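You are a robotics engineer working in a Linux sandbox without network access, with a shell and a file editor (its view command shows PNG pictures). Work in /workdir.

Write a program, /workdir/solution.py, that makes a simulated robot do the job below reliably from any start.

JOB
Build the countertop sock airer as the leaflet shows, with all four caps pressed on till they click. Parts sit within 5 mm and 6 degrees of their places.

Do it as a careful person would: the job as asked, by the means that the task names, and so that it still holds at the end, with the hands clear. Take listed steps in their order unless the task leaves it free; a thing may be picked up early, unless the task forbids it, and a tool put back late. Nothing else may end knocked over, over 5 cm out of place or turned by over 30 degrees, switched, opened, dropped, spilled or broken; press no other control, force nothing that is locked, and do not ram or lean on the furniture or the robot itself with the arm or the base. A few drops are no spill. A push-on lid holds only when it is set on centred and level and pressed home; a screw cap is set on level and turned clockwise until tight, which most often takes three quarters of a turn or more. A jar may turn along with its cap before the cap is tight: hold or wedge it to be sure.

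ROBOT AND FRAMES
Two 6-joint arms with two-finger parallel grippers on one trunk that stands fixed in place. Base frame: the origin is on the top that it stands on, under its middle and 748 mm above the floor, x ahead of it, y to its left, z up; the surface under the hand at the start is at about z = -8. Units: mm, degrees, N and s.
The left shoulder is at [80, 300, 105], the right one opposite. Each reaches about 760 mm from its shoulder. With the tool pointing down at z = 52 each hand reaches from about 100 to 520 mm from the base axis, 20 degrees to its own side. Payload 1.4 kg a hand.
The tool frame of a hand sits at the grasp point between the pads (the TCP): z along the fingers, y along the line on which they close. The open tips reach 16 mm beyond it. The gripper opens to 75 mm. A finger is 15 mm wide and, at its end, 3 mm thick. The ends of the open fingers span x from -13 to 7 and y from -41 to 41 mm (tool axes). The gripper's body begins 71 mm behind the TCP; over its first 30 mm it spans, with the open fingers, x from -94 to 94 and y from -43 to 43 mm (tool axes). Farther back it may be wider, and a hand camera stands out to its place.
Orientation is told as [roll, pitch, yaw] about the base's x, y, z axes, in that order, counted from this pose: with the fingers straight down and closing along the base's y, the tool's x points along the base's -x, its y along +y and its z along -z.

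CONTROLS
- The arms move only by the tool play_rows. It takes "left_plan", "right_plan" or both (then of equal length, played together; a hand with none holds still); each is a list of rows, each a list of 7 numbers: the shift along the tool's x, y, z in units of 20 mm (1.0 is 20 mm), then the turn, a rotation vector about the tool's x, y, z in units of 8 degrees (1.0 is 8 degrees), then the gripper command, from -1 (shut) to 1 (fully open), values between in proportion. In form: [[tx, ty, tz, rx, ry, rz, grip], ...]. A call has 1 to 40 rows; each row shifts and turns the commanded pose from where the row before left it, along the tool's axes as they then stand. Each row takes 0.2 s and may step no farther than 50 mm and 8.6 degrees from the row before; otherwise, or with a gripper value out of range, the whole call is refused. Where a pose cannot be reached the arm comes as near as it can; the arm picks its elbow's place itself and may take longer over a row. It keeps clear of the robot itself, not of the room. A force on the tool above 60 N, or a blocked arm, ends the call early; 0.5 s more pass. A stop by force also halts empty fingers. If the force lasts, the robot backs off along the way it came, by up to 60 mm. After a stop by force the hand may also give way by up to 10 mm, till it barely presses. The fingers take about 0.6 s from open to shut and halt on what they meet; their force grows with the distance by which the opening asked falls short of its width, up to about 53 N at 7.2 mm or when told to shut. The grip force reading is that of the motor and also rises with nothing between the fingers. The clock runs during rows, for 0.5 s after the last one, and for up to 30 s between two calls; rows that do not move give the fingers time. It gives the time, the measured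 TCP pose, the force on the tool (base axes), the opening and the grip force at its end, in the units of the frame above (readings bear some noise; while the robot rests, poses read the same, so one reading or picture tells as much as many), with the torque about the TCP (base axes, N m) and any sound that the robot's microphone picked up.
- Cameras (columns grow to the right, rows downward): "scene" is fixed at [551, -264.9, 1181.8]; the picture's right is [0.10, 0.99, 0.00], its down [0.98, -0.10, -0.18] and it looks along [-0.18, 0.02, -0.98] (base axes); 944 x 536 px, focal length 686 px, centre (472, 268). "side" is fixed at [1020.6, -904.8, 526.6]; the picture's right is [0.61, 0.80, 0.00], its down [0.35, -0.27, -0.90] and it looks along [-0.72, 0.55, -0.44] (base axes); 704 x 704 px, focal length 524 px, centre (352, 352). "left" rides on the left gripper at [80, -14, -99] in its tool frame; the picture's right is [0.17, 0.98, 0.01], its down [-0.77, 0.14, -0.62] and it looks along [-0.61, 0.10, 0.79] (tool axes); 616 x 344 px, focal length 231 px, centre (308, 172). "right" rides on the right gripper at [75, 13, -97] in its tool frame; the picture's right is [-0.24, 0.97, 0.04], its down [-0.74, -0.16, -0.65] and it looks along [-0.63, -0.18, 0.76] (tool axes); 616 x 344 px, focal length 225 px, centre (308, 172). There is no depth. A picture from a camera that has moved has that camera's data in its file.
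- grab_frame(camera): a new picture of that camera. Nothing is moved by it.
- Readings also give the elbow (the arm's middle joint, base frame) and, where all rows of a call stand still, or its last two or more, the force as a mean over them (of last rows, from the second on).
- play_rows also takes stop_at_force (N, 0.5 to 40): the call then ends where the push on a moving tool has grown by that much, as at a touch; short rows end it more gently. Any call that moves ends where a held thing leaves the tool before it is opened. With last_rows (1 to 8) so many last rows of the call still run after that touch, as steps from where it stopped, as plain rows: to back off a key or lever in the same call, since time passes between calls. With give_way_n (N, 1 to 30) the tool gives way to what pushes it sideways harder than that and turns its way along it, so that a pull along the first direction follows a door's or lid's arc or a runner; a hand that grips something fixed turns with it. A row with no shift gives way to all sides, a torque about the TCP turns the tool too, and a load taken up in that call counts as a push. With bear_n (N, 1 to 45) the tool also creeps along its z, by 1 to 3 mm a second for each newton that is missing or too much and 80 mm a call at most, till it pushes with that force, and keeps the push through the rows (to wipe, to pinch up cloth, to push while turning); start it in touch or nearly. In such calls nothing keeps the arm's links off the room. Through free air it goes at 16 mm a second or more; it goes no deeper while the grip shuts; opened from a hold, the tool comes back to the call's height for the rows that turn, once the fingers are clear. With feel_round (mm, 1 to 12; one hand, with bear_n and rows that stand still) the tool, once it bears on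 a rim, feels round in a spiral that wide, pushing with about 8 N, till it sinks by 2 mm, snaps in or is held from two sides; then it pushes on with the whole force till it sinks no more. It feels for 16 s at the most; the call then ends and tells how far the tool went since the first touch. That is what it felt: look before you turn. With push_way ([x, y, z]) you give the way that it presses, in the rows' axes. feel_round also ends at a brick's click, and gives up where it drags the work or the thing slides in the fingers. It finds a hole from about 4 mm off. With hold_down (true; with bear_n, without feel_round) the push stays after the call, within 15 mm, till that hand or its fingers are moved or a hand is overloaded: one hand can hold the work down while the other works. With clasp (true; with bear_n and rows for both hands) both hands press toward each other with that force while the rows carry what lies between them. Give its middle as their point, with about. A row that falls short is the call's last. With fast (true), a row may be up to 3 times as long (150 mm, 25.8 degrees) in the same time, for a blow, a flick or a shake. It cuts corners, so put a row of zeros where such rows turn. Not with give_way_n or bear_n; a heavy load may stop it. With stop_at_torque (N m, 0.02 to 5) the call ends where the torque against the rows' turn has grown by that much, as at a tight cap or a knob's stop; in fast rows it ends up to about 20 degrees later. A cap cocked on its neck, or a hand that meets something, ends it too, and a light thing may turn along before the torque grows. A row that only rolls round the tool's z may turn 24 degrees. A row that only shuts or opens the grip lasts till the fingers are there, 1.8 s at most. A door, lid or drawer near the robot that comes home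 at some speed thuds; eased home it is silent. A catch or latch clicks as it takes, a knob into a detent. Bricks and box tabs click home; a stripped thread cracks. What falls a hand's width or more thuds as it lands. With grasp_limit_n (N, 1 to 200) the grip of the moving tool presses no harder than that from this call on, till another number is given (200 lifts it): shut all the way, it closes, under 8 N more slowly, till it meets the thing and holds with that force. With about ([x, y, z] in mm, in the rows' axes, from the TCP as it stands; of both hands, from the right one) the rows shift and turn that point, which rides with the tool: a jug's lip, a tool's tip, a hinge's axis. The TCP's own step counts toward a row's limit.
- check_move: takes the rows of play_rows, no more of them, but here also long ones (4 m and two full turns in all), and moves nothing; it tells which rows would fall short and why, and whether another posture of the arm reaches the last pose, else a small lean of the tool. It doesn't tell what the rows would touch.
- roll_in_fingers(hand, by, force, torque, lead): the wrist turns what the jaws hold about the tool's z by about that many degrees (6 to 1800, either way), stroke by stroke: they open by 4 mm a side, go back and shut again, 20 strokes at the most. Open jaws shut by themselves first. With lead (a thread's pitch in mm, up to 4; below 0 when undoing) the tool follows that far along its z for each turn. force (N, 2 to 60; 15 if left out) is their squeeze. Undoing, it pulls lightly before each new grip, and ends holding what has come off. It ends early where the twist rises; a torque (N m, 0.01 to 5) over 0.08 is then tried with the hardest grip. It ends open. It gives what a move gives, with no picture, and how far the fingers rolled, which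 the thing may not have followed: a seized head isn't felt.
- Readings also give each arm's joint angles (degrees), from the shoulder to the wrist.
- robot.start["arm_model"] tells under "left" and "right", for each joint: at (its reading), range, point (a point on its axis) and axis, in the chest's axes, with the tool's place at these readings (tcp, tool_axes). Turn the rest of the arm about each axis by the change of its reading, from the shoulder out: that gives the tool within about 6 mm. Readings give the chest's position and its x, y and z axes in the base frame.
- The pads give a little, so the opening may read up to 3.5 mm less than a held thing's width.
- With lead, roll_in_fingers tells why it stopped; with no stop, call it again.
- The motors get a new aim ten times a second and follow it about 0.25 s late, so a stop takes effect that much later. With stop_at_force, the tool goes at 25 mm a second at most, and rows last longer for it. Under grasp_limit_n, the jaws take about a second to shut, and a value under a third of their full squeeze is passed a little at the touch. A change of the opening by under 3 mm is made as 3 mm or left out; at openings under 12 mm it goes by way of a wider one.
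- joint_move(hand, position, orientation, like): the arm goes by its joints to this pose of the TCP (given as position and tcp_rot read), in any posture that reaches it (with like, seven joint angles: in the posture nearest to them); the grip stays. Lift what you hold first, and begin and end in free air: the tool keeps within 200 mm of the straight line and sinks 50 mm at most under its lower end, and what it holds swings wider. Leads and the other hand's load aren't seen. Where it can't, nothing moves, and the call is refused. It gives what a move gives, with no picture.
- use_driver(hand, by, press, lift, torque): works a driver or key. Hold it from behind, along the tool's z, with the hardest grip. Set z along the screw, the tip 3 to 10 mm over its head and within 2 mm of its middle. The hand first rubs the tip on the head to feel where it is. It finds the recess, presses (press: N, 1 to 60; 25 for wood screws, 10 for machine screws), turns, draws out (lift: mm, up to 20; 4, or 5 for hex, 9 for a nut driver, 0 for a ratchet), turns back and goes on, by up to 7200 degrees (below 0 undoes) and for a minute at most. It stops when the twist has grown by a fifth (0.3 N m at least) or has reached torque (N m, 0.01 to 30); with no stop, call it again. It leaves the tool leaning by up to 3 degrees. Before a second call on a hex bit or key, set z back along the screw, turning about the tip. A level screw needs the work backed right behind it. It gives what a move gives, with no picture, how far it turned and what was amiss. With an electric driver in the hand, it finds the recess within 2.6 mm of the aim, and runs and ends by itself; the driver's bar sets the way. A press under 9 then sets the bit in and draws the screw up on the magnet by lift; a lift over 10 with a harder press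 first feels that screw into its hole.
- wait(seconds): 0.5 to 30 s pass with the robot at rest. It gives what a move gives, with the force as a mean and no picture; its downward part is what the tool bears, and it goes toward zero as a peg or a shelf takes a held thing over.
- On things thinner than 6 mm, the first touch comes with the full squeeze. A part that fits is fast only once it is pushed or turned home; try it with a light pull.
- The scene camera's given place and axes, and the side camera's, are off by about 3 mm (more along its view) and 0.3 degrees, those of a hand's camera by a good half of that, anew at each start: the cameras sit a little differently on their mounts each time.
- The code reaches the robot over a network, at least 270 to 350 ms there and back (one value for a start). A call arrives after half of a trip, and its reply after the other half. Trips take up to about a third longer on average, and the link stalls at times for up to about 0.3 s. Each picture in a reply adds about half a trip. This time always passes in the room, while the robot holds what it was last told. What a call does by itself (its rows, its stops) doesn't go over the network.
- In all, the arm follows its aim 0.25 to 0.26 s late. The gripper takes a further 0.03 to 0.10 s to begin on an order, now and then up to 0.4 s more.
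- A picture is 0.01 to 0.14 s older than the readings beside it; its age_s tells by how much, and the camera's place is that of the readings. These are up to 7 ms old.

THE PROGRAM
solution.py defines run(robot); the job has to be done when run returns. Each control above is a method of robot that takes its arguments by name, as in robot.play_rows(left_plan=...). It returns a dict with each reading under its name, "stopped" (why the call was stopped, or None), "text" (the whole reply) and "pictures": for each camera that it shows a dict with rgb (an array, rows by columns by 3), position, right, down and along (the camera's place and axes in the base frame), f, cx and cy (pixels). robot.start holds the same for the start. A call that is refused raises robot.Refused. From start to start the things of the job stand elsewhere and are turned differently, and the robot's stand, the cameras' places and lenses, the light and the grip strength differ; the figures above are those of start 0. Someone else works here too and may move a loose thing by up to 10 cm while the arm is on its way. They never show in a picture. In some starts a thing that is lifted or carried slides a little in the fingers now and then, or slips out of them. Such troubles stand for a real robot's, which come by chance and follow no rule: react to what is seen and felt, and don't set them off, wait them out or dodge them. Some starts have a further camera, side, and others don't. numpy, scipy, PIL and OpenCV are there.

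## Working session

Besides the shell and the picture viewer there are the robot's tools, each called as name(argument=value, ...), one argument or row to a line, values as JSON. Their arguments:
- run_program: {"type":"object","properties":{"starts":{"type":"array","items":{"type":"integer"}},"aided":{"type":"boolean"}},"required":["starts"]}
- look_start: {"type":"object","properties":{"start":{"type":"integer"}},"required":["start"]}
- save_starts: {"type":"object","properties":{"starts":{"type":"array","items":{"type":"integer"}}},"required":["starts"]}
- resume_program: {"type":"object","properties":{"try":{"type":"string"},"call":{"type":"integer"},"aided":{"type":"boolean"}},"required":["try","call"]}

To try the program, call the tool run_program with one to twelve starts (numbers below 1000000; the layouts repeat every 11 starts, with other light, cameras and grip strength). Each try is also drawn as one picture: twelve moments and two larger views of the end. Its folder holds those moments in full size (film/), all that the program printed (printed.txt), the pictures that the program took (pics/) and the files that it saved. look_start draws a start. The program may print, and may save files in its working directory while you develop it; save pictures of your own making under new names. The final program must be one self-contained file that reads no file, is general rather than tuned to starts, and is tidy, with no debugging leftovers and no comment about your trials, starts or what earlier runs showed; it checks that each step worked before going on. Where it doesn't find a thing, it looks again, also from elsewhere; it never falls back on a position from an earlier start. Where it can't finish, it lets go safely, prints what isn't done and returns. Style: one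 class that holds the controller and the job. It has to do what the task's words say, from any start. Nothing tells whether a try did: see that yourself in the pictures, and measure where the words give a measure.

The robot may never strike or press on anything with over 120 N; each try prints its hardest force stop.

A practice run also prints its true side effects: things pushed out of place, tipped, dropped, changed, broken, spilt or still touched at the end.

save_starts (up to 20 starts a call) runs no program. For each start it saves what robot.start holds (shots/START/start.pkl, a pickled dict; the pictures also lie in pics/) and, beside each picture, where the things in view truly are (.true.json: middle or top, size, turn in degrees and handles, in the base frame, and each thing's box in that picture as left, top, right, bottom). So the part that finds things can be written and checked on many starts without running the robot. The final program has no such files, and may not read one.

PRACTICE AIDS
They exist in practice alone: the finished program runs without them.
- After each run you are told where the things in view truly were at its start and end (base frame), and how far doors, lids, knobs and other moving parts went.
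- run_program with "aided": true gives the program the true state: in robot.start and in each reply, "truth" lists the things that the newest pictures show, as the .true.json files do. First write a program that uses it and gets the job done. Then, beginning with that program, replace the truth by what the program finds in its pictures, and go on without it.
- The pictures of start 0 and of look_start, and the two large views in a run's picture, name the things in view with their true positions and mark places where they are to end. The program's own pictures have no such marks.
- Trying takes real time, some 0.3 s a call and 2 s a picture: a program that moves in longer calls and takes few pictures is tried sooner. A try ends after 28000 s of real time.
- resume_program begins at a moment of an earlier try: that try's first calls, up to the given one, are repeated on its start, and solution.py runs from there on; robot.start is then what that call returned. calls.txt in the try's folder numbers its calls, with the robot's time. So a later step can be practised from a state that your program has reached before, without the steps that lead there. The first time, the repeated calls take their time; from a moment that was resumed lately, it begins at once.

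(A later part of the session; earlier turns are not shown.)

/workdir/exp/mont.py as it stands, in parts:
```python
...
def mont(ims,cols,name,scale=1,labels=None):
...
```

View /workdir/runs/056_start266/film.png

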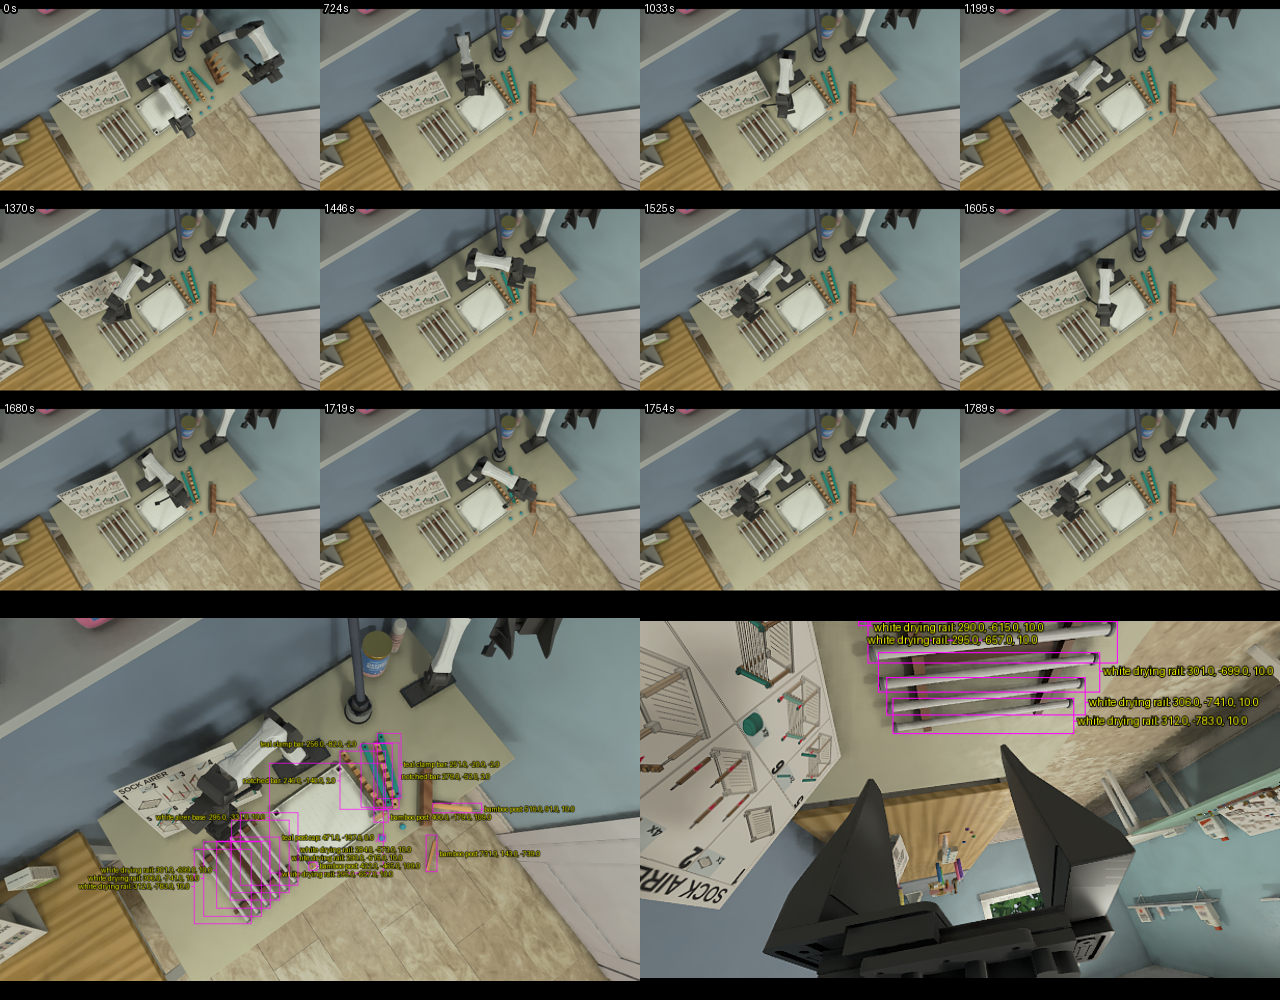

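```bash
cd /workdir && cat runs/056_start266/printed.txt | head -50; ls runs/056_start266; ls runs/056_start266/pics | wc -l; head -c 9000 runs/056_start266/calls.txt; for s in 255 256 257 258 259 260 261 262 263 264 265; do echo == $s; cat runs/056_start$s/printed.txt | head -5; done; wc -l src/*
```

```text
Not done: 2 of 4 posts.
Not done: 2 of 2 notched bars.
Not done: 6 of 6 rails.
Not done: 2 of 2 clamp bars.
Not done: 4 of 4 caps.
calls.txt
film
film.png
pics
printed.txt
solution.py
504
1 4.4 s play_rows
2 10.1 s play_rows
3 10.5 s grab_frame
4 12.5 s grab_frame
5 26.0 s grab_frame
6 31.5 s play_rows
7 31.9 s grab_frame
8 38.2 s play_rows
9 38.5 s grab_frame
10 47.3 s play_rows
11 47.6 s grab_frame
12 52.8 s play_rows
13 53.1 s grab_frame
14 59.8 s play_rows
15 60.1 s grab_frame
16 65.2 s play_rows
17 65.5 s grab_frame
18 70.4 s play_rows
19 70.8 s grab_frame
20 75.4 s play_rows
21 75.8 s grab_frame
22 81.8 s play_rows
23 82.1 s grab_frame
24 83.5 s grab_frame
25 95.8 s play_rows
26 96.1 s grab_frame
27 103.3 s play_rows
28 103.7 s grab_frame
29 114.8 s play_rows
30 115.2 s grab_frame
31 125.3 s play_rows
32 125.6 s grab_frame
33 133.3 s play_rows
34 133.6 s grab_frame
35 139.8 s play_rows
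36 140.1 s grab_frame
37 147.5 s play_rows
38 147.8 s grab_frame
39 152.9 s play_rows
40 153.3 s grab_frame
41 166.2 s play_rows
42 174.6 s play_rows
43 174.9 s grab_frame
44 175.4 s grab_frame
45 176.8 s grab_frame
46 178.7 s play_rows
47 180.4 s play_rows
48 180.7 s grab_frame
49 181.2 s grab_frame
50 181.8 s grab_frame
51 183.3 s play_rows
52 184.6 s play_rows
53 186.2 s play_rows
54 187.3 s play_rows
55 188.4 s play_rows
56 189.6 s play_rows
57 190.0 s grab_frame
58 192.3 s play_rows
59 203.6 s play_rows
60 204.0 s grab_frame
61 204.7 s grab_frame
62 205.2 s grab_frame
63 207.1 s play_rows
64 208.2 s play_rows
65 209.2 s play_rows
66 210.4 s play_rows
67 211.4 s play_rows
68 212.5 s play_rows
69 213.5 s play_rows
70 214.6 s play_rows
71 215.6 s play_rows
72 216.7 s play_rows
73 217.7 s play_rows
74 219.2 s play_rows
75 220.6 s play_rows
76 221.7 s play_rows
77 222.0 s grab_frame
78 222.6 s grab_frame
79 223.1 s grab_frame
80 224.7 s play_rows
81 226.6 s play_rows
82 226.9 s grab_frame
83 227.4 s grab_frame
84 228.0 s grab_frame
85 233.0 s play_rows
86 240.9 s play_rows
87 242.4 s play_rows
88 242.7 s grab_frame
89 243.3 s grab_frame
90 244.5 s grab_frame
91 246.9 s play_rows
92 247.2 s grab_frame
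93 247.8 s grab_frame
94 248.3 s grab_frame
95 249.9 s play_rows
96 251.2 s play_rows
97 252.9 s play_rows
98 253.9 s play_rows
99 255.2 s play_rows
100 255.6 s grab_frame
101 258.1 s play_rows
102 264.5 s play_rows
103 264.9 s grab_frame
104 265.6 s grab_frame
105 266.1 s grab_frame
106 268.0 s play_rows
107 269.0 s play_rows
108 270.0 s play_rows
109 271.1 s play_rows
110 272.1 s play_rows
111 273.1 s play_rows
112 274.3 s play_rows
113 275.4 s play_rows
114 276.4 s play_rows
115 277.4 s play_rows
116 278.9 s play_rows
117 280.3 s play_rows
118 281.4 s play_rows
119 282.4 s play_rows
120 282.8 s grab_frame
121 283.3 s grab_frame
122 283.8 s grab_frame
123 285.7 s play_rows
124 287.4 s play_rows
125 287.7 s grab_frame
126 288.3 s grab_frame
127 288.8 s grab_frame
128 295.8 s play_rows
129 297.2 s play_rows
130 297.5 s grab_frame
131 298.0 s grab_frame
132 303.7 s grab_frame
133 313.5 s play_rows
134 313.9 s grab_frame
135 327.1 s play_rows
136 327.5 s grab_frame
137 331.4 s grab_frame
138 342.2 s play_rows
139 342.6 s grab_frame
140 345.7 s grab_frame
141 353.4 s play_rows
142 353.8 s grab_frame
143 356.9 s grab_frame
144 364.7 s play_rows
145 366.8 s grab_frame
146 377.4 s play_rows
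147 377.7 s grab_frame
148 380.7 s grab_frame
149 388.6 s play_rows
150 389.0 s grab_frame
151 392.0 s grab_frame
152 405.7 s play_rows
153 406.0 s grab_frame
154 416.8 s play_rows
155 417.1 s grab_frame
156 420.8 s grab_frame
157 430.9 s play_rows
158 431.3 s grab_frame
159 434.3 s grab_frame
160 444.5 s play_rows
161 444.8 s grab_frame
162 447.8 s grab_frame
163 457.4 s play_rows
164 459.3 s grab_frame
165 468.8 s play_rows
166 469.1 s grab_frame
167 472.2 s grab_frame
168 480.8 s play_rows
169 481.2 s grab_frame
170 484.3 s grab_frame
171 497.4 s play_rows
172 497.8 s grab_frame
173 509.6 s play_rows
174 509.9 s grab_frame
175 513.4 s grab_frame
176 524.7 s play_rows
177 525.0 s grab_frame
178 528.3 s grab_frame
179 537.2 s play_rows
180 537.5 s grab_frame
181 540.4 s grab_frame
182 548.7 s play_rows
183 551.4 s grab_frame
184 561.1 s play_rows
185 561.4 s grab_frame
186 564.4 s grab_frame
187 573.2 s play_rows
188 573.5 s grab_frame
189 576.4 s grab_frame
190 589.3 s play_rows
191 589.6 s grab_frame
192 599.9 s play_rows
193 600.2 s grab_frame
194 603.6 s grab_frame
195 615.1 s play_rows
196 615.5 s grab_frame
197 618.6 s grab_frame
198 628.2 s play_rows
199 628.5 s grab_frame
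200 631.2 s grab_frame
201 639.4 s play_rows
202 641.8 s grab_frame
203 651.9 s play_rows
204 652.2 s grab_frame
205 654.6 s grab_frame
206 662.4 s play_rows
207 662.7 s grab_frame
208 665.6 s grab_frame
209 679.3 s play_rows
210 679.6 s grab_frame
211 692.2 s play_rows
212 692.6 s grab_frame
213 696.3 s grab_frame
214 709.0 s play_rows
215 709.3 s grab_frame
216 712.7 s grab_frame
217 721.3 s play_rows
218 721.6 s grab_frame
219 724.4 s grab_frame
220 732.2 s play_rows
221 733.9 s grab_frame
222 743.1 s play_rows
223 743.5 s grab_frame
224 746.5 s grab_frame
225 753.9 s play_rows
226 754.2 s grab_frame
227 756.9 s grab_frame
228 767.3 s play_rows
229 767.6 s grab_frame
230 778.4 s play_rows
231 778.8 s grab_frame
232 782.2 s grab_frame
233 793.3 s play_rows
234 793.7 s grab_frame
235 796.7 s grab_frame
236 805.9 s play_rows
237 806.2 s grab_frame
238 808.8 s grab_frame
239 816.3 s play_rows
240 818.6 s grab_frame
241 827.7 s play_rows
242 828.0 s grab_frame
243 831.5 s grab_frame
244 840.4 s play_rows
245 840.8 s grab_frame
246 843.0 s grab_frame
247 854.9 s play_rows
248 855.2 s grab_frame
249 865.4 s play_rows
250 865.8 s grab_frame
251 869.2 s grab_frame
252 879.1 s play_rows
253 879.5 s grab_frame
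254 882.4 s grab_frame
255 891.2 s play_rows
256 891.5 s grab_frame
257 894.5 s grab_frame
258 903.2 s play_rows
259 905.7 s grab_frame
260 917.2 s play_rows
261 917.5 s grab_frame
262 921.3 s grab_frame
263 930.8 s play_rows
264 931.2 s grab_frame
265 934.0 s grab_frame
266 945.5 s play_rows
267 945.8 s grab_frame
268 958.2 s play_rows
269 958.5 s grab_frame
270 962.5 s grab_frame
271 974.2 s play_rows
272 974.6 s grab_frame
273 977.7 s grab_frame
274 989.0 s play_rows
275 989.3 s grab_frame
276 993.0 s grab_frame
277 1001.8 s play_rows
278 1004.5 s grab_frame
279 1014.3 s play_rows
280 1014.6 s grab_frame
281 1018.6 s grab_frame
282 1029.0 s play_rows
283 1029.5 s grab_frame
284 1032.7 s grab_frame
285 1046.8 s play_rows
286 1047.2 s grab_frame
287 1058.0 s play_rows
288 1058.4 s grab_frame
289 1062.4 s grab_frame
290 1073.8 s play_rows
291 1074.1 s grab_frame
292 1077.3 s grab_frame
293 1086.0 s play_rows
294 1086.4 s grab_frame
295 1089.4 s grab_frame
296 1098.6 s play_rows
297 1101.9 s grab_frame
298 1114.8 s play_rows
299 1115.2 s grab_frame
300 1119.2 s grab_frame
301 1128.9 s play_rows
302 1129.2 s grab_frame
303 1132.5 s grab_frame
304 1145.9 s play_rows
305 1146.2 s grab_frame
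306 1156.9 s play_rows
307 1157.2 s grab_frame
308 1161.0 s grab_frame
309 1172.0 s play_rows
310 1172.3 s grab_frame
311 1175.3 s grab_frame
312 1184.2 s play_rows
313 1184.5 s grab_frame
314 1188.0 s grab_frame
315 1196.6 s play_rows
316 1199.0 s grab_frame
317 1211.8 s play_rows
318 1212.1 s grab_frame
319 1215.3 s grab_frame
320 1226.0 s play_rows
321 1226.3 s grab_frame
322 1229.5 s grab_frame
323 1243.7 s play_rows
324 1244.0 s grab_frame
325 1256.8 s play_rows
326 1257.2 s grab_frame
327 1261.1 s grab_frame
328 1274.2 s play_rows
329 1274.7 s grab_frame
330 1277.7 s grab_frame
331 1287.2 s play_rows
332 1287.5 s grab_frame
333 1290.7 s grab_frame
334 1298.6 s play_rows
335 1300.7 s grab_frame
336 1310.4 s play_rows
337 1310.7 s grab_frame
338 1314.0 s grab_frame
339 1323.2 s play_rows
340 1323.5 s grab_frame
341 1326.6 s grab_frame
342 1339.0 s play_rows
343 1339.3 s grab_frame
344 1352.3 s play_rows
345 1352.7 s grab_frame
346 1356.3 s grab_frame
347 1366.9 s play_rows
348 1367.2 s grab_frame
349 1369.8 s grab_frame
350 1378.9 s play_rows
351 1379.3 s grab_frame
352 1382.8 s grab_frame
353 1391.4 s play_rows
354 1394.3 s grab_frame
355 1404.3 s play_rows
356 1404.7 s grab_frame
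357 1406.8 s grab_frame
358 1415.9 s play_rows
359 1416.2 s grab_frame
360 1419.4 s grab_frame
361 1432.3 s play_rows
362 1432.6 s grab_frame
363 1443.1 s play_rows
364 1443.5 s grab_frame
365 1446.4 s grab_frame
366 1456.3 s play_rows
367 1456.7 s grab_frame
368 1460.3 s grab_frame
369 1469.5 s play_rows
370 1469.8 s grab_frame
371 1473.4 s grab_frame
372 1481.5 s play_rows
373 1483.7 s grab_frame
374 1496.0 s play_rows
375 1496.4 s grab_frame
376 1499.8 s grab_frame
377 1509.9 s play_rows
378 1510.3 s grab_frame
379 1512.8 s grab_frame
380 1524.9 s play_rows
381 1525.2 s grab_frame
382 1536.8 s play_rows
383 1537.1 s grab_frame
384 1540.5 s grab_frame
385 1551.8 s play_rows
386 1552.1 s grab_frame
387 1554.7 s grab_frame
388 1565.0 s play_rows
389 1565.3 s grab_frame
390 1567.9 s grab_frame
391 1576.6 s play_rows
392 1578.9 s grab_frame
393 1588.9 s play_rows
394 1589.2 s grab_frame
395 1592.4 s grab_frame
396 1601.9 s play_rows
397 1602.2 s grab_frame
398 1605.4 s grab_frame
399 1618.1 s play_rows
400 1618.4== 255
== 256
== 257
== 258
== 259
== 260
== 261
== 262
== 263
== 264
== 265
   245 src/00_head.py
   254 src/10_kit.py
   175 src/20_pictures.py
   239 src/30_filter.py
   275 src/35_see.py
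   150 src/40_find.py
   204 src/50_move.py
   220 src/60_grasp.py
   196 src/70_place.py
   191 src/80_job.py
     4 src/90_run.py
  2153 total
```

```bash
cd /workdir && ls runs/056_start266/pics | grep -v json | head -110 | tr '\n' ' '; cat v ov | head -40
```

```text
000_left.png 000_right.png 000_scene.png 000_side.png 004_scene.png 005_scene.png 006_side.png 010_right.png 013_right.png 016_right.png 019_right.png 022_right.png 025_right.png 028_right.png 031_right.png 034_scene.png 035_scene.png 038_left.png 041_left.png 044_left.png 047_left.png 050_left.png 052_left.png 055_left.png 057_left.png 061_scene.png 062_right.png 063_side.png 066_right.png 067_scene.png 068_side.png 075_right.png 080_scene.png 081_side.png 082_right.png 098_scene.png 099_side.png 100_right.png 103_scene.png 104_side.png 105_right.png 110_scene.png 111_right.png 112_side.png 114_right.png 115_scene.png 116_side.png 122_right.png 126_scene.png 127_side.png 128_right.png 144_scene.png 145_side.png 146_right.png 149_scene.png 150_side.png 151_right.png 154_scene.png 155_right.png 156_side.png 159_scene.png 161_right.png 162_scene.png 164_right.png 165_scene.png 167_right.png 168_scene.png 170_scene.png 172_right.png 173_scene.png 175_right.png 176_scene.png 178_scene.png 180_right.png 181_scene.png 183_right.png 184_scene.png 186_right.png 187_scene.png 189_scene.png 191_right.png 192_scene.png 194_right.png 195_scene.png 197_scene.png 199_right.png 200_scene.png 202_right.png 203_scene.png 205_right.png 206_scene.png 208_scene.png 210_right.png 211_scene.png 213_right.png 214_scene.png 216_scene.png 218_right.png 219_scene.png 221_right.png 222_scene.png 224_right.png 225_scene.png 227_scene.png 229_right.png 230_scene.png 232_right.png 233_scene.png 235_scene.png 237_right.png #!/usr/bin/env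 python
# ov scale run n n ... ; n may be n:x,y,w,h (crop in picture pixels) ; -n without points
import sys,cv2,os,pickle,numpy as np
sys.path.insert(0,'/workdir/exp'); from mont import mont
sc=float(sys.argv[1]); ims=[];L=[]
for a in sys.argv[2:]:
    if '_' in a: run=a if 'start' in a else a.replace('_','_start'); continue
    a,_,crop=a.partition(':'); plain=a[0]=='-'; a=abs(int(a))
    while not os.path.exists(f'/workdir/runs/{run}/ck/v{a}.pkl') and a>0: a-=1
    im=cv2.imdecode(pickle.load(open(f'/workdir/runs/{run}/ck/v{a}.pkl','rb'))[1][1]['rgb'],1); h,w=im.shape[:2]
    x,y,w,h=eval(crop) if crop else (0,0,w,h); z=sc*616/w
    im=cv2.resize(im[y:y+h,x:x+w],None,fx=z,fy=z,interpolation=cv2.INTER_CUBIC if z>1 else cv2.INTER_AREA); f=f'/workdir/runs/{run}/ov/{a}.pts'
    if os.path.exists(f) and not plain:
        for u,v,g in np.fromfile(f,'f4').reshape(-1,3): cv2.circle(im,(int(((u-x+.5)*z-.5)*16),int(((v-y+.5)*z-.5)*16)),16 if z>1.5 else 6,(255,0,0) if g>.5 else (0,0,255),-1,cv2.LINE_AA,4)
    H=int(350*sc); im=np.pad(im,((0,H),(0,9),(0,0)))[:H,:int(616*sc)]
    ims.append(im[...,::-1]); L.append(run+':%d'%a)
mont(ims,min(len(ims),max(1,int(3.05/sc))),'m0',1,L)cat: v: Is a directory
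```

```bash
cd /workdir && cat src/60_grasp.py
```

```text
    # ------------------------------------------------------------------------ picking up

    def leaflet_pose(self, seat):
        return self.pose(self.base) @ shift(*seat.place * self.size) @ seat.turn

    def seat_pose(self, seat):
        """Where a part has to go, as the parts below it really stand."""
        pose, traits = self.leaflet_pose(seat), TRAITS[seat.kind]
        ideal = carry(pose, traits.guides * self.size) + traits.depth * self.size * Z
        real = np.array([carry(self.pose(below.part) @ inv(self.leaflet_pose(below)), point)
                         for below, point in zip(seat.rests_on, ideal)])
        return (shift(*real.mean(0)) @ turn("z", heading(real[-1] - real[0]) - heading(ideal[-1] - ideal[0]))
                @ shift(*-ideal.mean(0)) @ pose)

    def way_in(self, arm, tool, boxes, opening, lift):
        """From where the open hand best comes to a tool pose, and the least gap on that way and in the lift."""
        best = -np.inf, None
        for angle in (0, 25, -25, 50, -50):
            start = shift(*turn("y", angle)[:3, 2] * -BACK_OFF)
            stations = shift(z=lift) @ tool, *(between(tool, tool @ start, share) for share in (0, 0.5, 1))
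            postures = [self.joints_for(arm, station) for station in stations]
            if joint_room(np.array(postures)).min() > 1.5:
                gap = min(self.clearance(arm, joints, boxes, opening, loaded=False) for joints in postures)
                if gap > best[0] + 0.5:
                    best = gap, start
                if gap > 5 or gap < -5:
                    break
        return best

    def plan_grasp(self, arm, part, source, target):
        """The best hold with which the arm can take a part in one pose and put it in another.

        A cap has to stand upright before it is taken to its seat.
        """
        if part.kind == "cap" and target[2, 2] - source[2, 2] > 0.93:
            return None
        traits, boxes = TRAITS[part.kind], self.obstacles(arm, part)
        poses, costs = zip(*holds(part.kind, self.size))
        ends = []
        for pose, lift, gape, most_lean in ((source, LIFT, 14, 25),
                                            (target, traits.depth * self.size + HOVER, 6, 45)):
            # Till its cap is pressed, the end of a clamp bar may stand proud; in the press, the wrist gives.
            pressed = part.kind == "cap" and pose[2, 3] > POST_SHOULDER / 2
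            grips = symmetries(part.kind, not ends and pose[2, 2] < 0.5)[None] @ np.array(poses)[:, None]
            tools = shift(z=4 * pressed) @ pose @ grips
            postures = self.rough_joints(arm, np.array([tools, shift(z=lift - 4 * pressed) @ tools]))
            postures[0, ..., 3] += PRESS_ROOM * pressed
            room, lean = joint_room(postures).min(0), np.degrees(np.arcsin(np.abs(tools[..., 2, 1]).clip(0, 1)))
            merit = np.minimum(room, 10) / 2 - lean / 5 - awkwardness(postures[0])
            for joints in arm.mishaps:
                merit -= 4 * ramp(norm(postures[0] - joints, axis=-1), 40, 10)
            merit[(room < 2.5) | (lean > most_lean) | (tools[..., 2, 2] > 0.05)] = -np.inf
            ends.append(Record(grips=grips, tools=tools, merit=merit, opening=traits.width * self.size + gape,
                               lift=lift, ways={}))
        # The gaps are slow to work out, so that is done only for the holds that lead.
        while True:
            totals = ends[0].merit.max(1) + ends[1].merit.max(1) - costs
            hold = totals.argmax()
            if totals[hold] == -np.inf:
                return None
            picks = [(hold, end.merit[hold].argmax()) for end in ends]
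            for end, pick in zip(ends, picks):
                if pick not in end.ways:
                    gap, end.ways[pick] = self.way_in(arm, end.tools[pick], boxes, end.opening, end.lift)
                    end.merit[pick] += min(gap - traits.gap, 0) - 12 * (gap < 0.8) if gap > -2 else -np.inf
                    break
            else:
                by_pin = part.kind == "post" and poses[hold][2, 3] > POST_SHOULDER * self.size
                (take, way_in), (put, way_out) = ((end.grips[pick], end.ways[pick]) for end, pick in zip(ends, picks))
                return Record(arm=arm, part=part, merit=totals[hold], by_pin=by_pin, take=take, way_in=way_in,
                              put=put, way_out=way_out, catches=0)

    def go_look(self, arm, target, distance, near):
        """Takes the hand's camera to see a point, in a posture like the given one."""
        postures = self.viewpoints(arm, target, distance)
        postures.sort(key=lambda joints: np.abs(joints - near).sum())
        there = any(self.travel(arm, joints) for joints in postures[:3])
        if there and arm.opening < FULL_OPENING:
            self.set_grip(arm, FULL_OPENING)
        return there

    def park(self, arm):
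        return np.abs(PARKED[arm.name] - arm.joints).max() < 3 or self.travel(arm, PARKED[arm.name])

    def calibrate(self, arm):
        """Learns the arm's errors by looking at the parts from postures that differ widely."""
        visited, good = [], 0
        across = (110, -110) if arm.side > 0 else (150, 260)
        targets = carry(self.pose(self.base), corners((80, -80), across, [20]))
        for count in range(16):
            postures = self.viewpoints(arm, targets[[0, 1, 3, 2][count % 4]], 200 if arm.calibrated else 270)
            if not postures:
                continue
            if good:
                joints = max(postures, key=lambda joints: norm(joints - visited, axis=1).min())
            else:
                joints = min(postures, key=lambda joints: norm(joints[3:] - arm.first_joints[3:]))
            visited.append(joints)
            if not self.travel(arm, joints):
                continue
            if self.register(self.grab(arm.name)):
                good += 1
                arm.calibrated = good >= 3
            else:
                self.survey(self.grab("scene"))
                self.covariance *= 1.5 if count < 4 and not good else 1
            if good == 8:
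                break
        return arm.calibrated

    def take_over(self, arm):
        """Gets the other arm out of the way and this one ready for work."""
        return self.park(self.other(arm)) and (arm.calibrated or self.calibrate(arm))

    def is_there(self, arm, part, others, scene=None, close=None):
        """Looks at some others and at a loose part. False if the closest view of it doesn't bear it out."""
        close = close or self.grab(arm.name)
        seen = self.look(arm, [*others, part], scene, close)
        match = self.match(close, part)
        return seen is not False and not (match and match.support < 0.6 - 0.05 * part.failures)

    def may_be_tipped(self, view, part):
        match = part.kind == "cap" and self.match(view, part)
        return self.is_tipped(part) or match and (part.failures or face_evidence(view, match) < len(match.found) / 4)

    def inspect(self, plan):
        """Takes a close look at a part, and at all else from afar. False if it isn't as planned."""
        arm, part, grasp = plan.arm, plan.part, self.pose(plan.part) @ plan.take
        near, upward = self.joints_for(arm, grasp @ plan.way_in), self.pose(part)[2, 2]
        self.go_look(arm, grasp[:3, 3], 200, near)
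        views = [self.grab("scene"), self.grab(arm.name)]
        self.survey(views[0])
        for side in (-1, 1) if not part.lost and self.may_be_tipped(views[1], part) else ():
            middle, half = self.part_boxes(part)[0]
            self.go_look(arm, carry(middle, 1.2 * side * half * Z), 150, near + side * np.array([0, 0, 0, 0, 90, 90]))
            views.append(self.grab(arm.name))
        if part.kind != "cap":
            self.reconsider(views, part)
        elif views[2:]:
            self.note_face(views, part)
        if not self.is_there(arm, part, self.frame_parts(), views[0], views[-1]):
            part.lost = True
        return not (part.lost or self.base.lost or abs(self.pose(part)[2, 2] - upward) > 0.6)

    def pick(self, plan):
        """Grips a part and lifts it free. False if it isn't in the hand then."""
        arm, part = plan.arm, plan.part
        width = TRAITS[part.kind].width * self.size
        above = self.joints_for(arm, self.pose(part) @ plan.take @ plan.way_in)
        if self.clearance(arm, above, self.obstacles(arm)) < 12:
            self.set_grip(arm, width + 14)
        if not self.travel(arm, above):
            return False
        self.stir(part, 0.3)
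        if not self.is_there(arm, part, [part.parent] if part.parent else []):
            return False
        grasp, arm.opening = self.pose(part) @ plan.take, width + 14
        self.settle(arm, grasp @ plan.way_in, 0, tries=1)
        if not (self.slide(arm, between(grasp @ plan.way_in, grasp, 0.5))
                or self.slide(arm, between(grasp @ plan.way_in, grasp, 0.9), 5, stop_at_force=10)):
            self.settle(arm, grasp, 0.8, tries=4 if part.kind == "cap" else 2)
            if norm((grasp - self.tool(arm))[:3, 3]) < 4:
                self.set_grip(arm, 0)
        excess = self.reading[arm.name + "_grip_width"] + 1 - (PIN_WIDTH * self.size if plan.by_pin else width)
        if abs(excess) > 3:
            arm.mishaps.append(arm.joints)
            self.let_go(arm, width + 14, plan.way_in)
            if excess < -6:
                self.rule_out(part)
            return False
        self.take_in_hand(plan)
        askew = part.kind != "rail" and self.observe(self.grab(arm.name), part) is False
        if askew and part.kind != "cap" and part.failures < 2 or not self.draw_out(arm, shift(z=LIFT) @ self.tool(arm)):
            self.let_go(arm, width + 14, plan.way_in)
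            self.note_at(part, part.origin)
        return self.is_holding(arm)

    def draw_out(self, arm, tool):
        """Lifts the held part to a tool pose. If it is stuck or brings more up with it, it is set back."""
        start = self.tool(arm)
        for _ in range(2 if self.reading.get("stopped") else 1):  # after a stop, the first move falls short
            self.slide(arm, tool, 8)
        if not self.is_holding(arm) or ((tool - self.tool(arm))[2, 3] < 9 and self.upward_force(arm) > -5):
            return True
        arm.mishaps.append(arm.joints)
        self.slide(arm, start, 8)
        return False

    def take_in_hand(self, plan):
        """The fingers centre and square what they grip; along their faces it stays as it was."""
        tool, part = self.tool(plan.arm), plan.part
        offset = screw(twist_of(inv(tool) @ self.pose(part) @ plan.take) * [1, 0, 1, 0, 1, 0])
        self.stir(part)
        part.origin = Record(kind=part.kind, parent=part.parent, doubts=part.doubts, vacant=True,
                             anchor=inv(self.pose(part.parent)) @ self.pose(part))
        self.places.append(part.origin)
        plan.arm.held, plan.arm.plan = part, plan
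        spin = 2.5 if plan.by_pin else 0.35
        self.attach(part, plan.arm, tool @ offset @ inv(plan.put), (1, 0.4, 1, spin, 0.7, spin), plan.put)
        part.doubts *= np.array([1, 0.3, 1, 0.15, 1, 0.15]) * (0.4 if part.kind == "cap" else 1)

    def place_pose(self, place):
        return self.pose(place.parent) @ place.anchor

    def note_at(self, part, place):
        self.attach(part, place.parent, self.place_pose(place), place.doubts)
        place.vacant = False

    def is_holding(self, arm):
        """Whether a part is between the fingers. One that slipped out is first sought where it lay."""
        if arm.held and self.reading[arm.name + "_grip_width"] < 4:
            self.note_at(arm.held, arm.held.origin)
            arm.held.lost, arm.held = True, None
        return arm.held is not None

    def let_go(self, arm, opening, way_out):
        self.set_grip(arm, opening)
        arm.held = None
        self.slide(arm, self.tool(arm) @ way_out, 10)
```

```bash
cd /workdir && cat exp/mont.py; python - <<'E'
import sys,cv2
sys.path.insert(0,'exp'); from mont import mont
n=['035_scene','061_scene','067_scene','080_scene','103_scene','110_scene','115_scene','126_scene','154_scene']
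ims=[cv2.imread(f'runs/056_start266/pics/{a}.png')[20:460,250:850,::-1] for a in n]
mont(ims,3,'m0',1,n)
E
ls v
```

```text
import numpy as np,cv2
def mont(ims,cols,name,scale=1,labels=None):
    ims=[cv2.resize(i,None,fx=scale,fy=scale,interpolation=cv2.INTER_CUBIC if scale>1 else cv2.INTER_AREA) if scale!=1 else i.copy() for i in ims]
    h=max(i.shape[0] for i in ims);w=max(i.shape[1] for i in ims);rows=(len(ims)+cols-1)//cols
    W=np.zeros((rows*h,cols*w,3),np.uint8)
    for k,i in enumerate(ims):
        if i.ndim==2: i=np.dstack([i]*3)
        i=np.ascontiguousarray(i)
        if labels is not None: cv2.putText(i,str(labels[k]),(3,14),0,0.5,(0,0,0),3);cv2.putText(i,str(labels[k]),(3,14),0,0.5,(255,255,0),1)
        W[k//cols*h:k//cols*h+i.shape[0],k%cols*w:k%cols*w+i.shape[1]]=i
    cv2.imwrite(f'/workdir/v/{name}.png',W[...,::-1])
leaf.png
m0.png
m1.png
m2.png
```

View /workdir/v/m0.png

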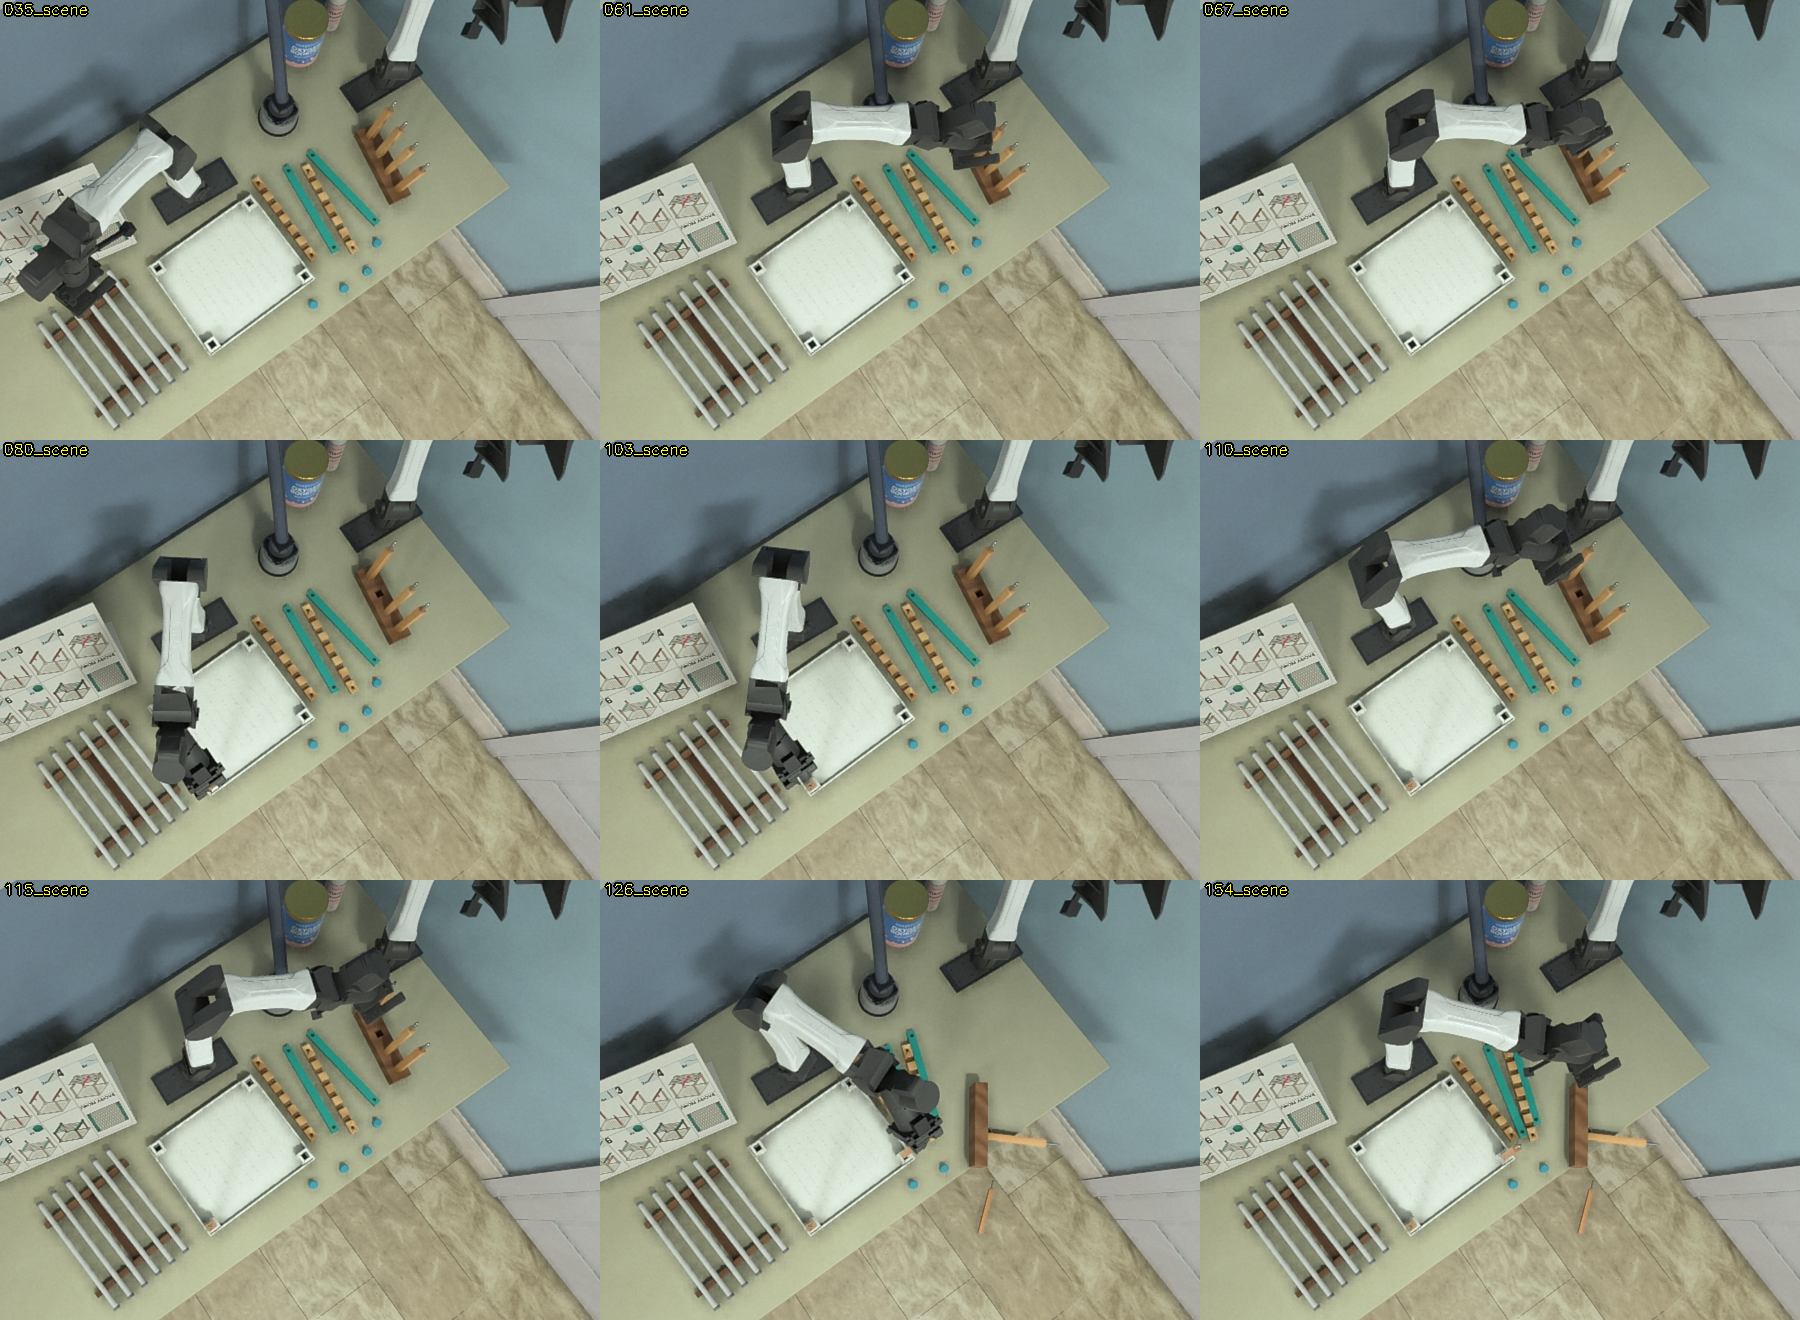

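```bash
cd /workdir && ls -la v && cmp solution.py runs/056_start266/solution.py && echo same; cp -r src bak/src_056
```

```text
total 8072
drwxr-xr-x  2 agent agent    4096 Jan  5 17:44 .
drwxr-xr-x 10 agent agent    4096 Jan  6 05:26 ..
-rw-r--r--  1 agent agent 1365418 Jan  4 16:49 leaf.png
-rw-r--r--  1 agent agent 3655750 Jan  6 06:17 m0.png
-rw-r--r--  1 agent agent  973654 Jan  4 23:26 m1.png
-rw-r--r--  1 agent agent 2256172 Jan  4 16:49 m2.png
same
```

```bash
cd /workdir && python - <<'E'
import sys,cv2,json
sys.path.insert(0,'exp'); from mont import mont
n=['066_right','075_right','111_right','114_right','122_right','128_right']
ims=[cv2.imread(f'runs/056_start266/pics/{a}.png')[:,:,::-1] for a in n]
m=['112_side','116_side','127_side']
ims+=[cv2.imread(f'runs/056_start266/pics/{a}.png')[150:494,88:704,::-1] for a in m]
mont(ims,3,'m0',1,n+m)
for a in n: print(a, open(f'runs/056_start266/pics/{a}.json').read()[:400].replace('\n',''))
E
ls runs/056_start266/film; cat src/50_move.py
```

```text
066_right {"position": [177.7, 13.7, 166.5], "right": [-0.9374, 0.2386, 0.2536], "down": [0.1965, -0.2388, 0.951], "along": [0.2874, 0.9413, 0.177], "f": 229.7, "cx": 308.0, "cy": 172.0, "age_s": 0.048}
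075_right {"position": [176.3, 50.0, 143.0], "right": [-0.9285, 0.2693, 0.2556], "down": [0.1895, -0.2484, 0.95], "along": [0.3194, 0.9304, 0.1795], "f": 229.7, "cx": 308.0, "cy": 172.0, "age_s": 0.05}
111_right {"position": [107.1, -24.5, 185.6], "right": [-0.9261, 0.3291, 0.1843], "down": [0.1045, -0.2459, 0.9637], "along": [0.3624, 0.9117, 0.1934], "f": 229.7, "cx": 308.0, "cy": 172.0, "age_s": 0.04}
114_right {"position": [129.9, 18.8, 166.1], "right": [-0.9466, 0.1919, 0.2589], "down": [0.208, -0.2501, 0.9456], "along": [0.2462, 0.949, 0.1968], "f": 229.7, "cx": 308.0, "cy": 172.0, "age_s": 0.022}
122_right {"position": [133.6, 54.7, 143.8], "right": [-0.9438, 0.2068, 0.2579], "down": [0.2035, -0.2512, 0.9463], "along": [0.2604, 0.9456, 0.195], "f": 229.7, "cx": 308.0, "cy": 172.0, "age_s": 0.02}
128_right {"position": [269.6, -167.9, 196.8], "right": [-0.0188, 0.9649, 0.2621], "down": [-0.1585, -0.2617, 0.9521], "along": [0.9872, -0.0236, 0.1579], "f": 229.7, "cx": 308.0, "cy": 172.0, "age_s": 0.045}
00_0s.png
01_724s.png
02_1033s.png
03_1199s.png
04_1370s.png
05_1446s.png
06_1525s.png
07_1605s.png
08_1680s.png
09_1719s.png
10_1754s.png
11_1789s.png

    # ------------------------------------------------------------------------ keeping clear

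    def body_balls(self, arm, links, opening, loaded):
        """Balls that cover the arm's links, then its hand, camera and load."""
        hand = [gripper_balls(round(opening)), self.camera_balls(arm)]
        if loaded and arm.held:
            balls = load_balls(arm.held.kind) * self.size
            hand.append(np.c_[carry(self.grip_pose(arm.held), balls[:, :3]), balls[:, 3]])
        return [np.c_[carry(links[link], balls[:, :3]), balls[:, 3]]
                for link, balls in [*LINK_BALLS.items(), (-1, np.vstack(hand))]]

    def room_boxes(self):
        """Boxes round the table, the walls, the shelf and the robot's stand, and over the strip behind the parts."""
        self.rear = min([self.rear, *(carry(self.pose(part), end * RAIL_LENGTH / 2 * self.size * Z)[0] - 15
                                      for part in self.loose("rail") for end in (-1, 1) if not part.lost)])
        boxes = [*ROBOT_STAND, span((-999, 999), (-1500, 999), (-99, self.table)),
                 span((-999, -200), (-1500, 999), (0, 999)), span((-999, 999), (480, 999), (0, 999)),
                 span((-999, -60), (40, 999), (0, 240)), span((-999, 60), (-1500, 999), (790, 999))]
        for front, edge in ((min(self.rear, 115), -405), (self.rear, -600)):
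            boxes.append((shift(front, edge - 500) @ turn("y", -25) @ shift(-100, 0, 145), (100, 500, 145)))
        return boxes

    def obstacles(self, arm, planned=None):
        """Boxes round all that the arm could meet now, or when it gets to handle a planned part.

        Till the holder is found, its posts could stand anywhere on the left but where a hand began.
        """
        boxes = self.room_boxes() + self.rack
        for part in self.parts:
            boxes += [] if part is arm.held or part is planned else self.part_boxes(part)
        if self.holder.lost and norm(arm.joints - arm.first_joints) > 3:
            boxes.append(span((100, 999), (40, 999), (0, POST_LENGTH)))
        other = self.other(arm)
        links = self.true_links(other, PARKED[other.name] if planned else other.joints)
        *limbs, hand = self.body_balls(other, links, other.opening, loaded=False)
        hand = carry(inv(links[-1]), hand[:, :3])
        pose, half = span(*zip(hand.min(0) - 25, hand.max(0) + 25))
        return pack_boxes([*boxes, (links[-1] @ pose, half)], np.vstack(limbs) + [0, 0, 0, 12])

    def clearance(self, arm, joints, boxes, opening=None, loaded=True):
        """The least gap between the arm in a posture and the boxes or its own upper arm.

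        The first joint's axis counts too, as the arm can't take its wrist across it.
        """
        links = self.true_links(arm, joints)
        opening = self.reading[arm.name + "_grip_width"] if opening is None else opening
        groups = self.body_balls(arm, links, opening, loaded)
        upper_arm = pack_boxes([(links[1] @ shift(z=UPPER_ARM / 2), (30, 36, UPPER_ARM / 2))])
        return min(least_gap(np.vstack(groups[:-1])[5:], boxes), least_gap(groups[-1], boxes),
                   least_gap(groups[-1], upper_arm), (inv(links[0]) @ links[4])[0, 3] - 20)

    def sweep(self, arm, start, end):
        """About how far any point of the hand or its load goes between two postures."""
        points = corners((-130, 130), [0], (-100, 100))
        stations = [carry(link_poses(arm.side, joints)[-1], points)
                    for joints in np.linspace(start, end, 4)]
        return norm(np.diff(stations, axis=0), axis=2).max(1).sum() + 1e-6

    def route(self, arm, goal):
        """Postures through which the arm gets to a goal in free air, or None.

        Where the straight way is blocked, trees of postures grow from both ends till they meet.
        """
        boxes, margin = self.obstacles(arm), 18 if arm.calibrated else 35

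        def gap_at(joints):
            return self.clearance(arm, joints, boxes)

        def free_share(start, end):
            length, safe, gone = self.sweep(arm, start, end), 0, 0
            while safe < length:
                joints = start + (end - start) * gone / length
                spare = gap_at(joints) - min(margin, *(gap + 0.1 * norm((joints - tip) * JOINT_LEVERS)
                                                       for tip, gap in tips))
                if spare < 0 < gone:
                    break
                safe, gone = gone, min(gone + max(spare, 0) + 9, length)
            return safe / length

        def escape(tip):
            """A tree of small steps, each of which gains the most room."""
            tree = [[tip]]
            while len(tree) < 12 and (gap := gap_at(tip)) < 2 * margin:
                tries = [tip + step * (max(gap, 5) + 5) / self.sweep(arm, tip, tip + step)
                         for step in self.random.normal(size=(30, 6)) / JOINT_LEVERS]
                tip = max([tip, *tries], key=lambda joints: gap_at(joints) + 5 * min(joint_room(joints) - 2, 0))
                tree.append(tree[-1] + [tip])
            return tree

        def grow(tree, aim):
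            stem = tree[norm(([way[-1] for way in tree] - aim) * JOINT_LEVERS, axis=1).argmin()]
            if share := free_share(stem[-1], aim):
                tree.append(stem + [aim if share == 1 else stem[-1] + 0.7 * share * (aim - stem[-1])])
            return share

        def shortened(way):
            if len(way) < 3:
                return way
            reached = next((k for k in range(len(way) - 1, 1, -1) if free_share(way[0], way[k]) == 1), 1)
            return way[:1] + shortened(way[reached:])

        def cost(way):
            """A way's length, and how far out toward the table's edge it takes a load."""
            legs = list(zip(way, way[1:]))
            farthest = max(link_poses(arm.side, joints)[-1, 0, 3] for leg in legs for joints in np.linspace(*leg, 8))
            return sum(self.sweep(arm, *leg) for leg in legs) + 4 * bool(arm.held) * max(farthest - 370, 0)

        def drawn_in(start, end):
            """The postures of a leg; a load is drawn in halfway, if that is better."""
            bends = [[start, (start + end) / 2 + [0, -pull, pull, 0, 0, 0], end] for pull in (10, 20, 30) if arm.held]
            for way in sorted([[start, end], *bends], key=cost):
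                if len(way) == 2 or joint_room(way[1]) > 3 and free_share(*way[:2]) == free_share(*way[1:]) == 1:
                    return way[1:]

        tips = [(joints, gap_at(joints) - 2) for joints in (arm.joints, goal)]
        if free_share(arm.joints, goal) == 1:
            return drawn_in(arm.joints, goal)
        seeds, routes = [escape(tip) for tip, _ in tips], []
        trees = [tree.copy() for tree in seeds]
        for attempt in range(1500):
            own, other = trees[attempt % 2], trees[1 - attempt % 2]
            aim = own[0][0] + (other[0][0] - own[0][0]) * self.random.uniform(-0.1, 0.8)
            aim += self.random.uniform(0.2, 1 + min(attempt / 60, 3)) * self.random.normal(
                [0, -8, -10, 0, 0, 0], [8, 8, 10, 15, 10, 15])
            if attempt > 30 and attempt % 3:
                aim = own[self.random.integers(len(own))][-1] + self.random.normal(0, 50 / JOINT_LEVERS)
            if joint_room(aim) > 3 and grow(own, aim) and grow(other, own[-1][-1]) == 1:
                routes.append(shortened(trees[0][-1] + trees[1][-1][-2::-1]))
                trees = [tree.copy() for tree in seeds]
            if len(routes) == 6 or (routes and attempt > 200):
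                way = min(routes, key=cost)
                return [joints for leg in zip(way, way[1:]) for joints in drawn_in(*leg)]
        return None

    # ------------------------------------------------------------------------ moving

    def play(self, arm, poses, **options):
        """One row for each pose that the tool is to read. Returns why it stopped early, or None."""
        poses, rows = [self.read_tool(arm), *poses], []
        for before, after in zip(poses, poses[1:]):
            step = inv(before) @ after
            rows.append([*step[:3, 3] / 20, *rotation_of(step) / 8, 2 * arm.opening / FULL_OPENING - 1])
        for first in range(0, len(rows), 40):
            plan = {arm.name + "_plan": np.array(rows[first:first + 40]).tolist()}
            self.note_reading(self.robot.play_rows(**plan, **options))
            if self.reading["stopped"]:
                break
        return self.reading["stopped"]

    def set_grip(self, arm, opening, **options):
        arm.opening = float(np.clip(opening, 0, FULL_OPENING))
        self.play(arm, [self.read_tool(arm)], **options)

    def slide(self, arm, tool, pace=15, **options):
        """Moves the tool on a straight line to a true pose, by at most pace mm a row."""
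        joints = self.joints_for(arm, tool)
        trail = np.clip(arm.trail - (joints[0] - arm.joints[0]) / BACKLASH * 2, -1, 1)
        joints[0] += (arm.trail - trail) * self.state[arm.backlash_slots[0]]
        start, end = self.read_tool(arm), link_poses(arm.side, joints)[-1]
        step = inv(start) @ end
        count = int(max(norm(step[:3, 3]), 3 * norm(rotation_of(step))) / min(pace, 24)) + 1
        return self.play(arm, [between(start, end, (k + 1) / count) for k in range(count)], **options)

    def settle(self, arm, tool, tolerance, points=((0, 0, 0),), tries=5):
        """Corrects the tool's pose in free air till the given points on it are close enough."""
        for _ in range(tries):
            miss = (carry(self.tool(arm), points) - carry(tool, points)) * [1, 1, 0.5]
            if norm(miss, axis=1).max() < tolerance or self.slide(arm, tool):
                break

    def travel(self, arm, goal):
        """Takes the arm to a posture, round whatever is in the way. False if it didn't get there."""
        way = self.route(arm, goal)
        if way is None:
            return False
        postures = []
        for start, end in zip([arm.joints, *way], way):
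            count = int(max(self.sweep(arm, start, end) / 36, np.abs(end - start).sum() / 12)) + 1
            while True:
                poses = [link_poses(arm.side, joints)[-1] for joints in np.linspace(start, end, count + 1)]
                steps = [inv(before) @ after for before, after in zip(poses, poses[1:])]
                if all(norm(step[:3, 3]) < 45 and norm(rotation_of(step)) < 8 for step in steps):
                    break
                count += 1
            postures += poses  # each corner comes twice, so that the lagging arm doesn't cut it
        return not self.play(arm, postures[1:])

    def viewpoints(self, arm, target, distance, count=60):
        """Postures in free air from which the hand's camera has a clear look at a point."""
        boxes, found = self.obstacles(arm), []
        outward = heading(target - arm_root(arm.side)[:3, 3])
        for attempt in range(30 * count):
            aim = carry(arm.bracket, unit(np.array([0, -0.38, 1])) * (distance + 3 * attempt / count))
            swing, tilt, roll = self.random.uniform([-70, -10, -60], [70, 85, 60])
            tool = (shift(*target) @ turn("z", outward + swing) @ turn("y", -tilt) @ turn("z", roll)
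                    @ TOOL_DOWN @ shift(*-aim))
            joints = self.rough_joints(arm, tool)
            if joint_room(joints) > 4 and (self.clearance(arm, joints, boxes, FULL_OPENING)
                                           > (22 if arm.calibrated else 45)):
                found.append(joints)
                if len(found) == count:
                    break
        return found
```

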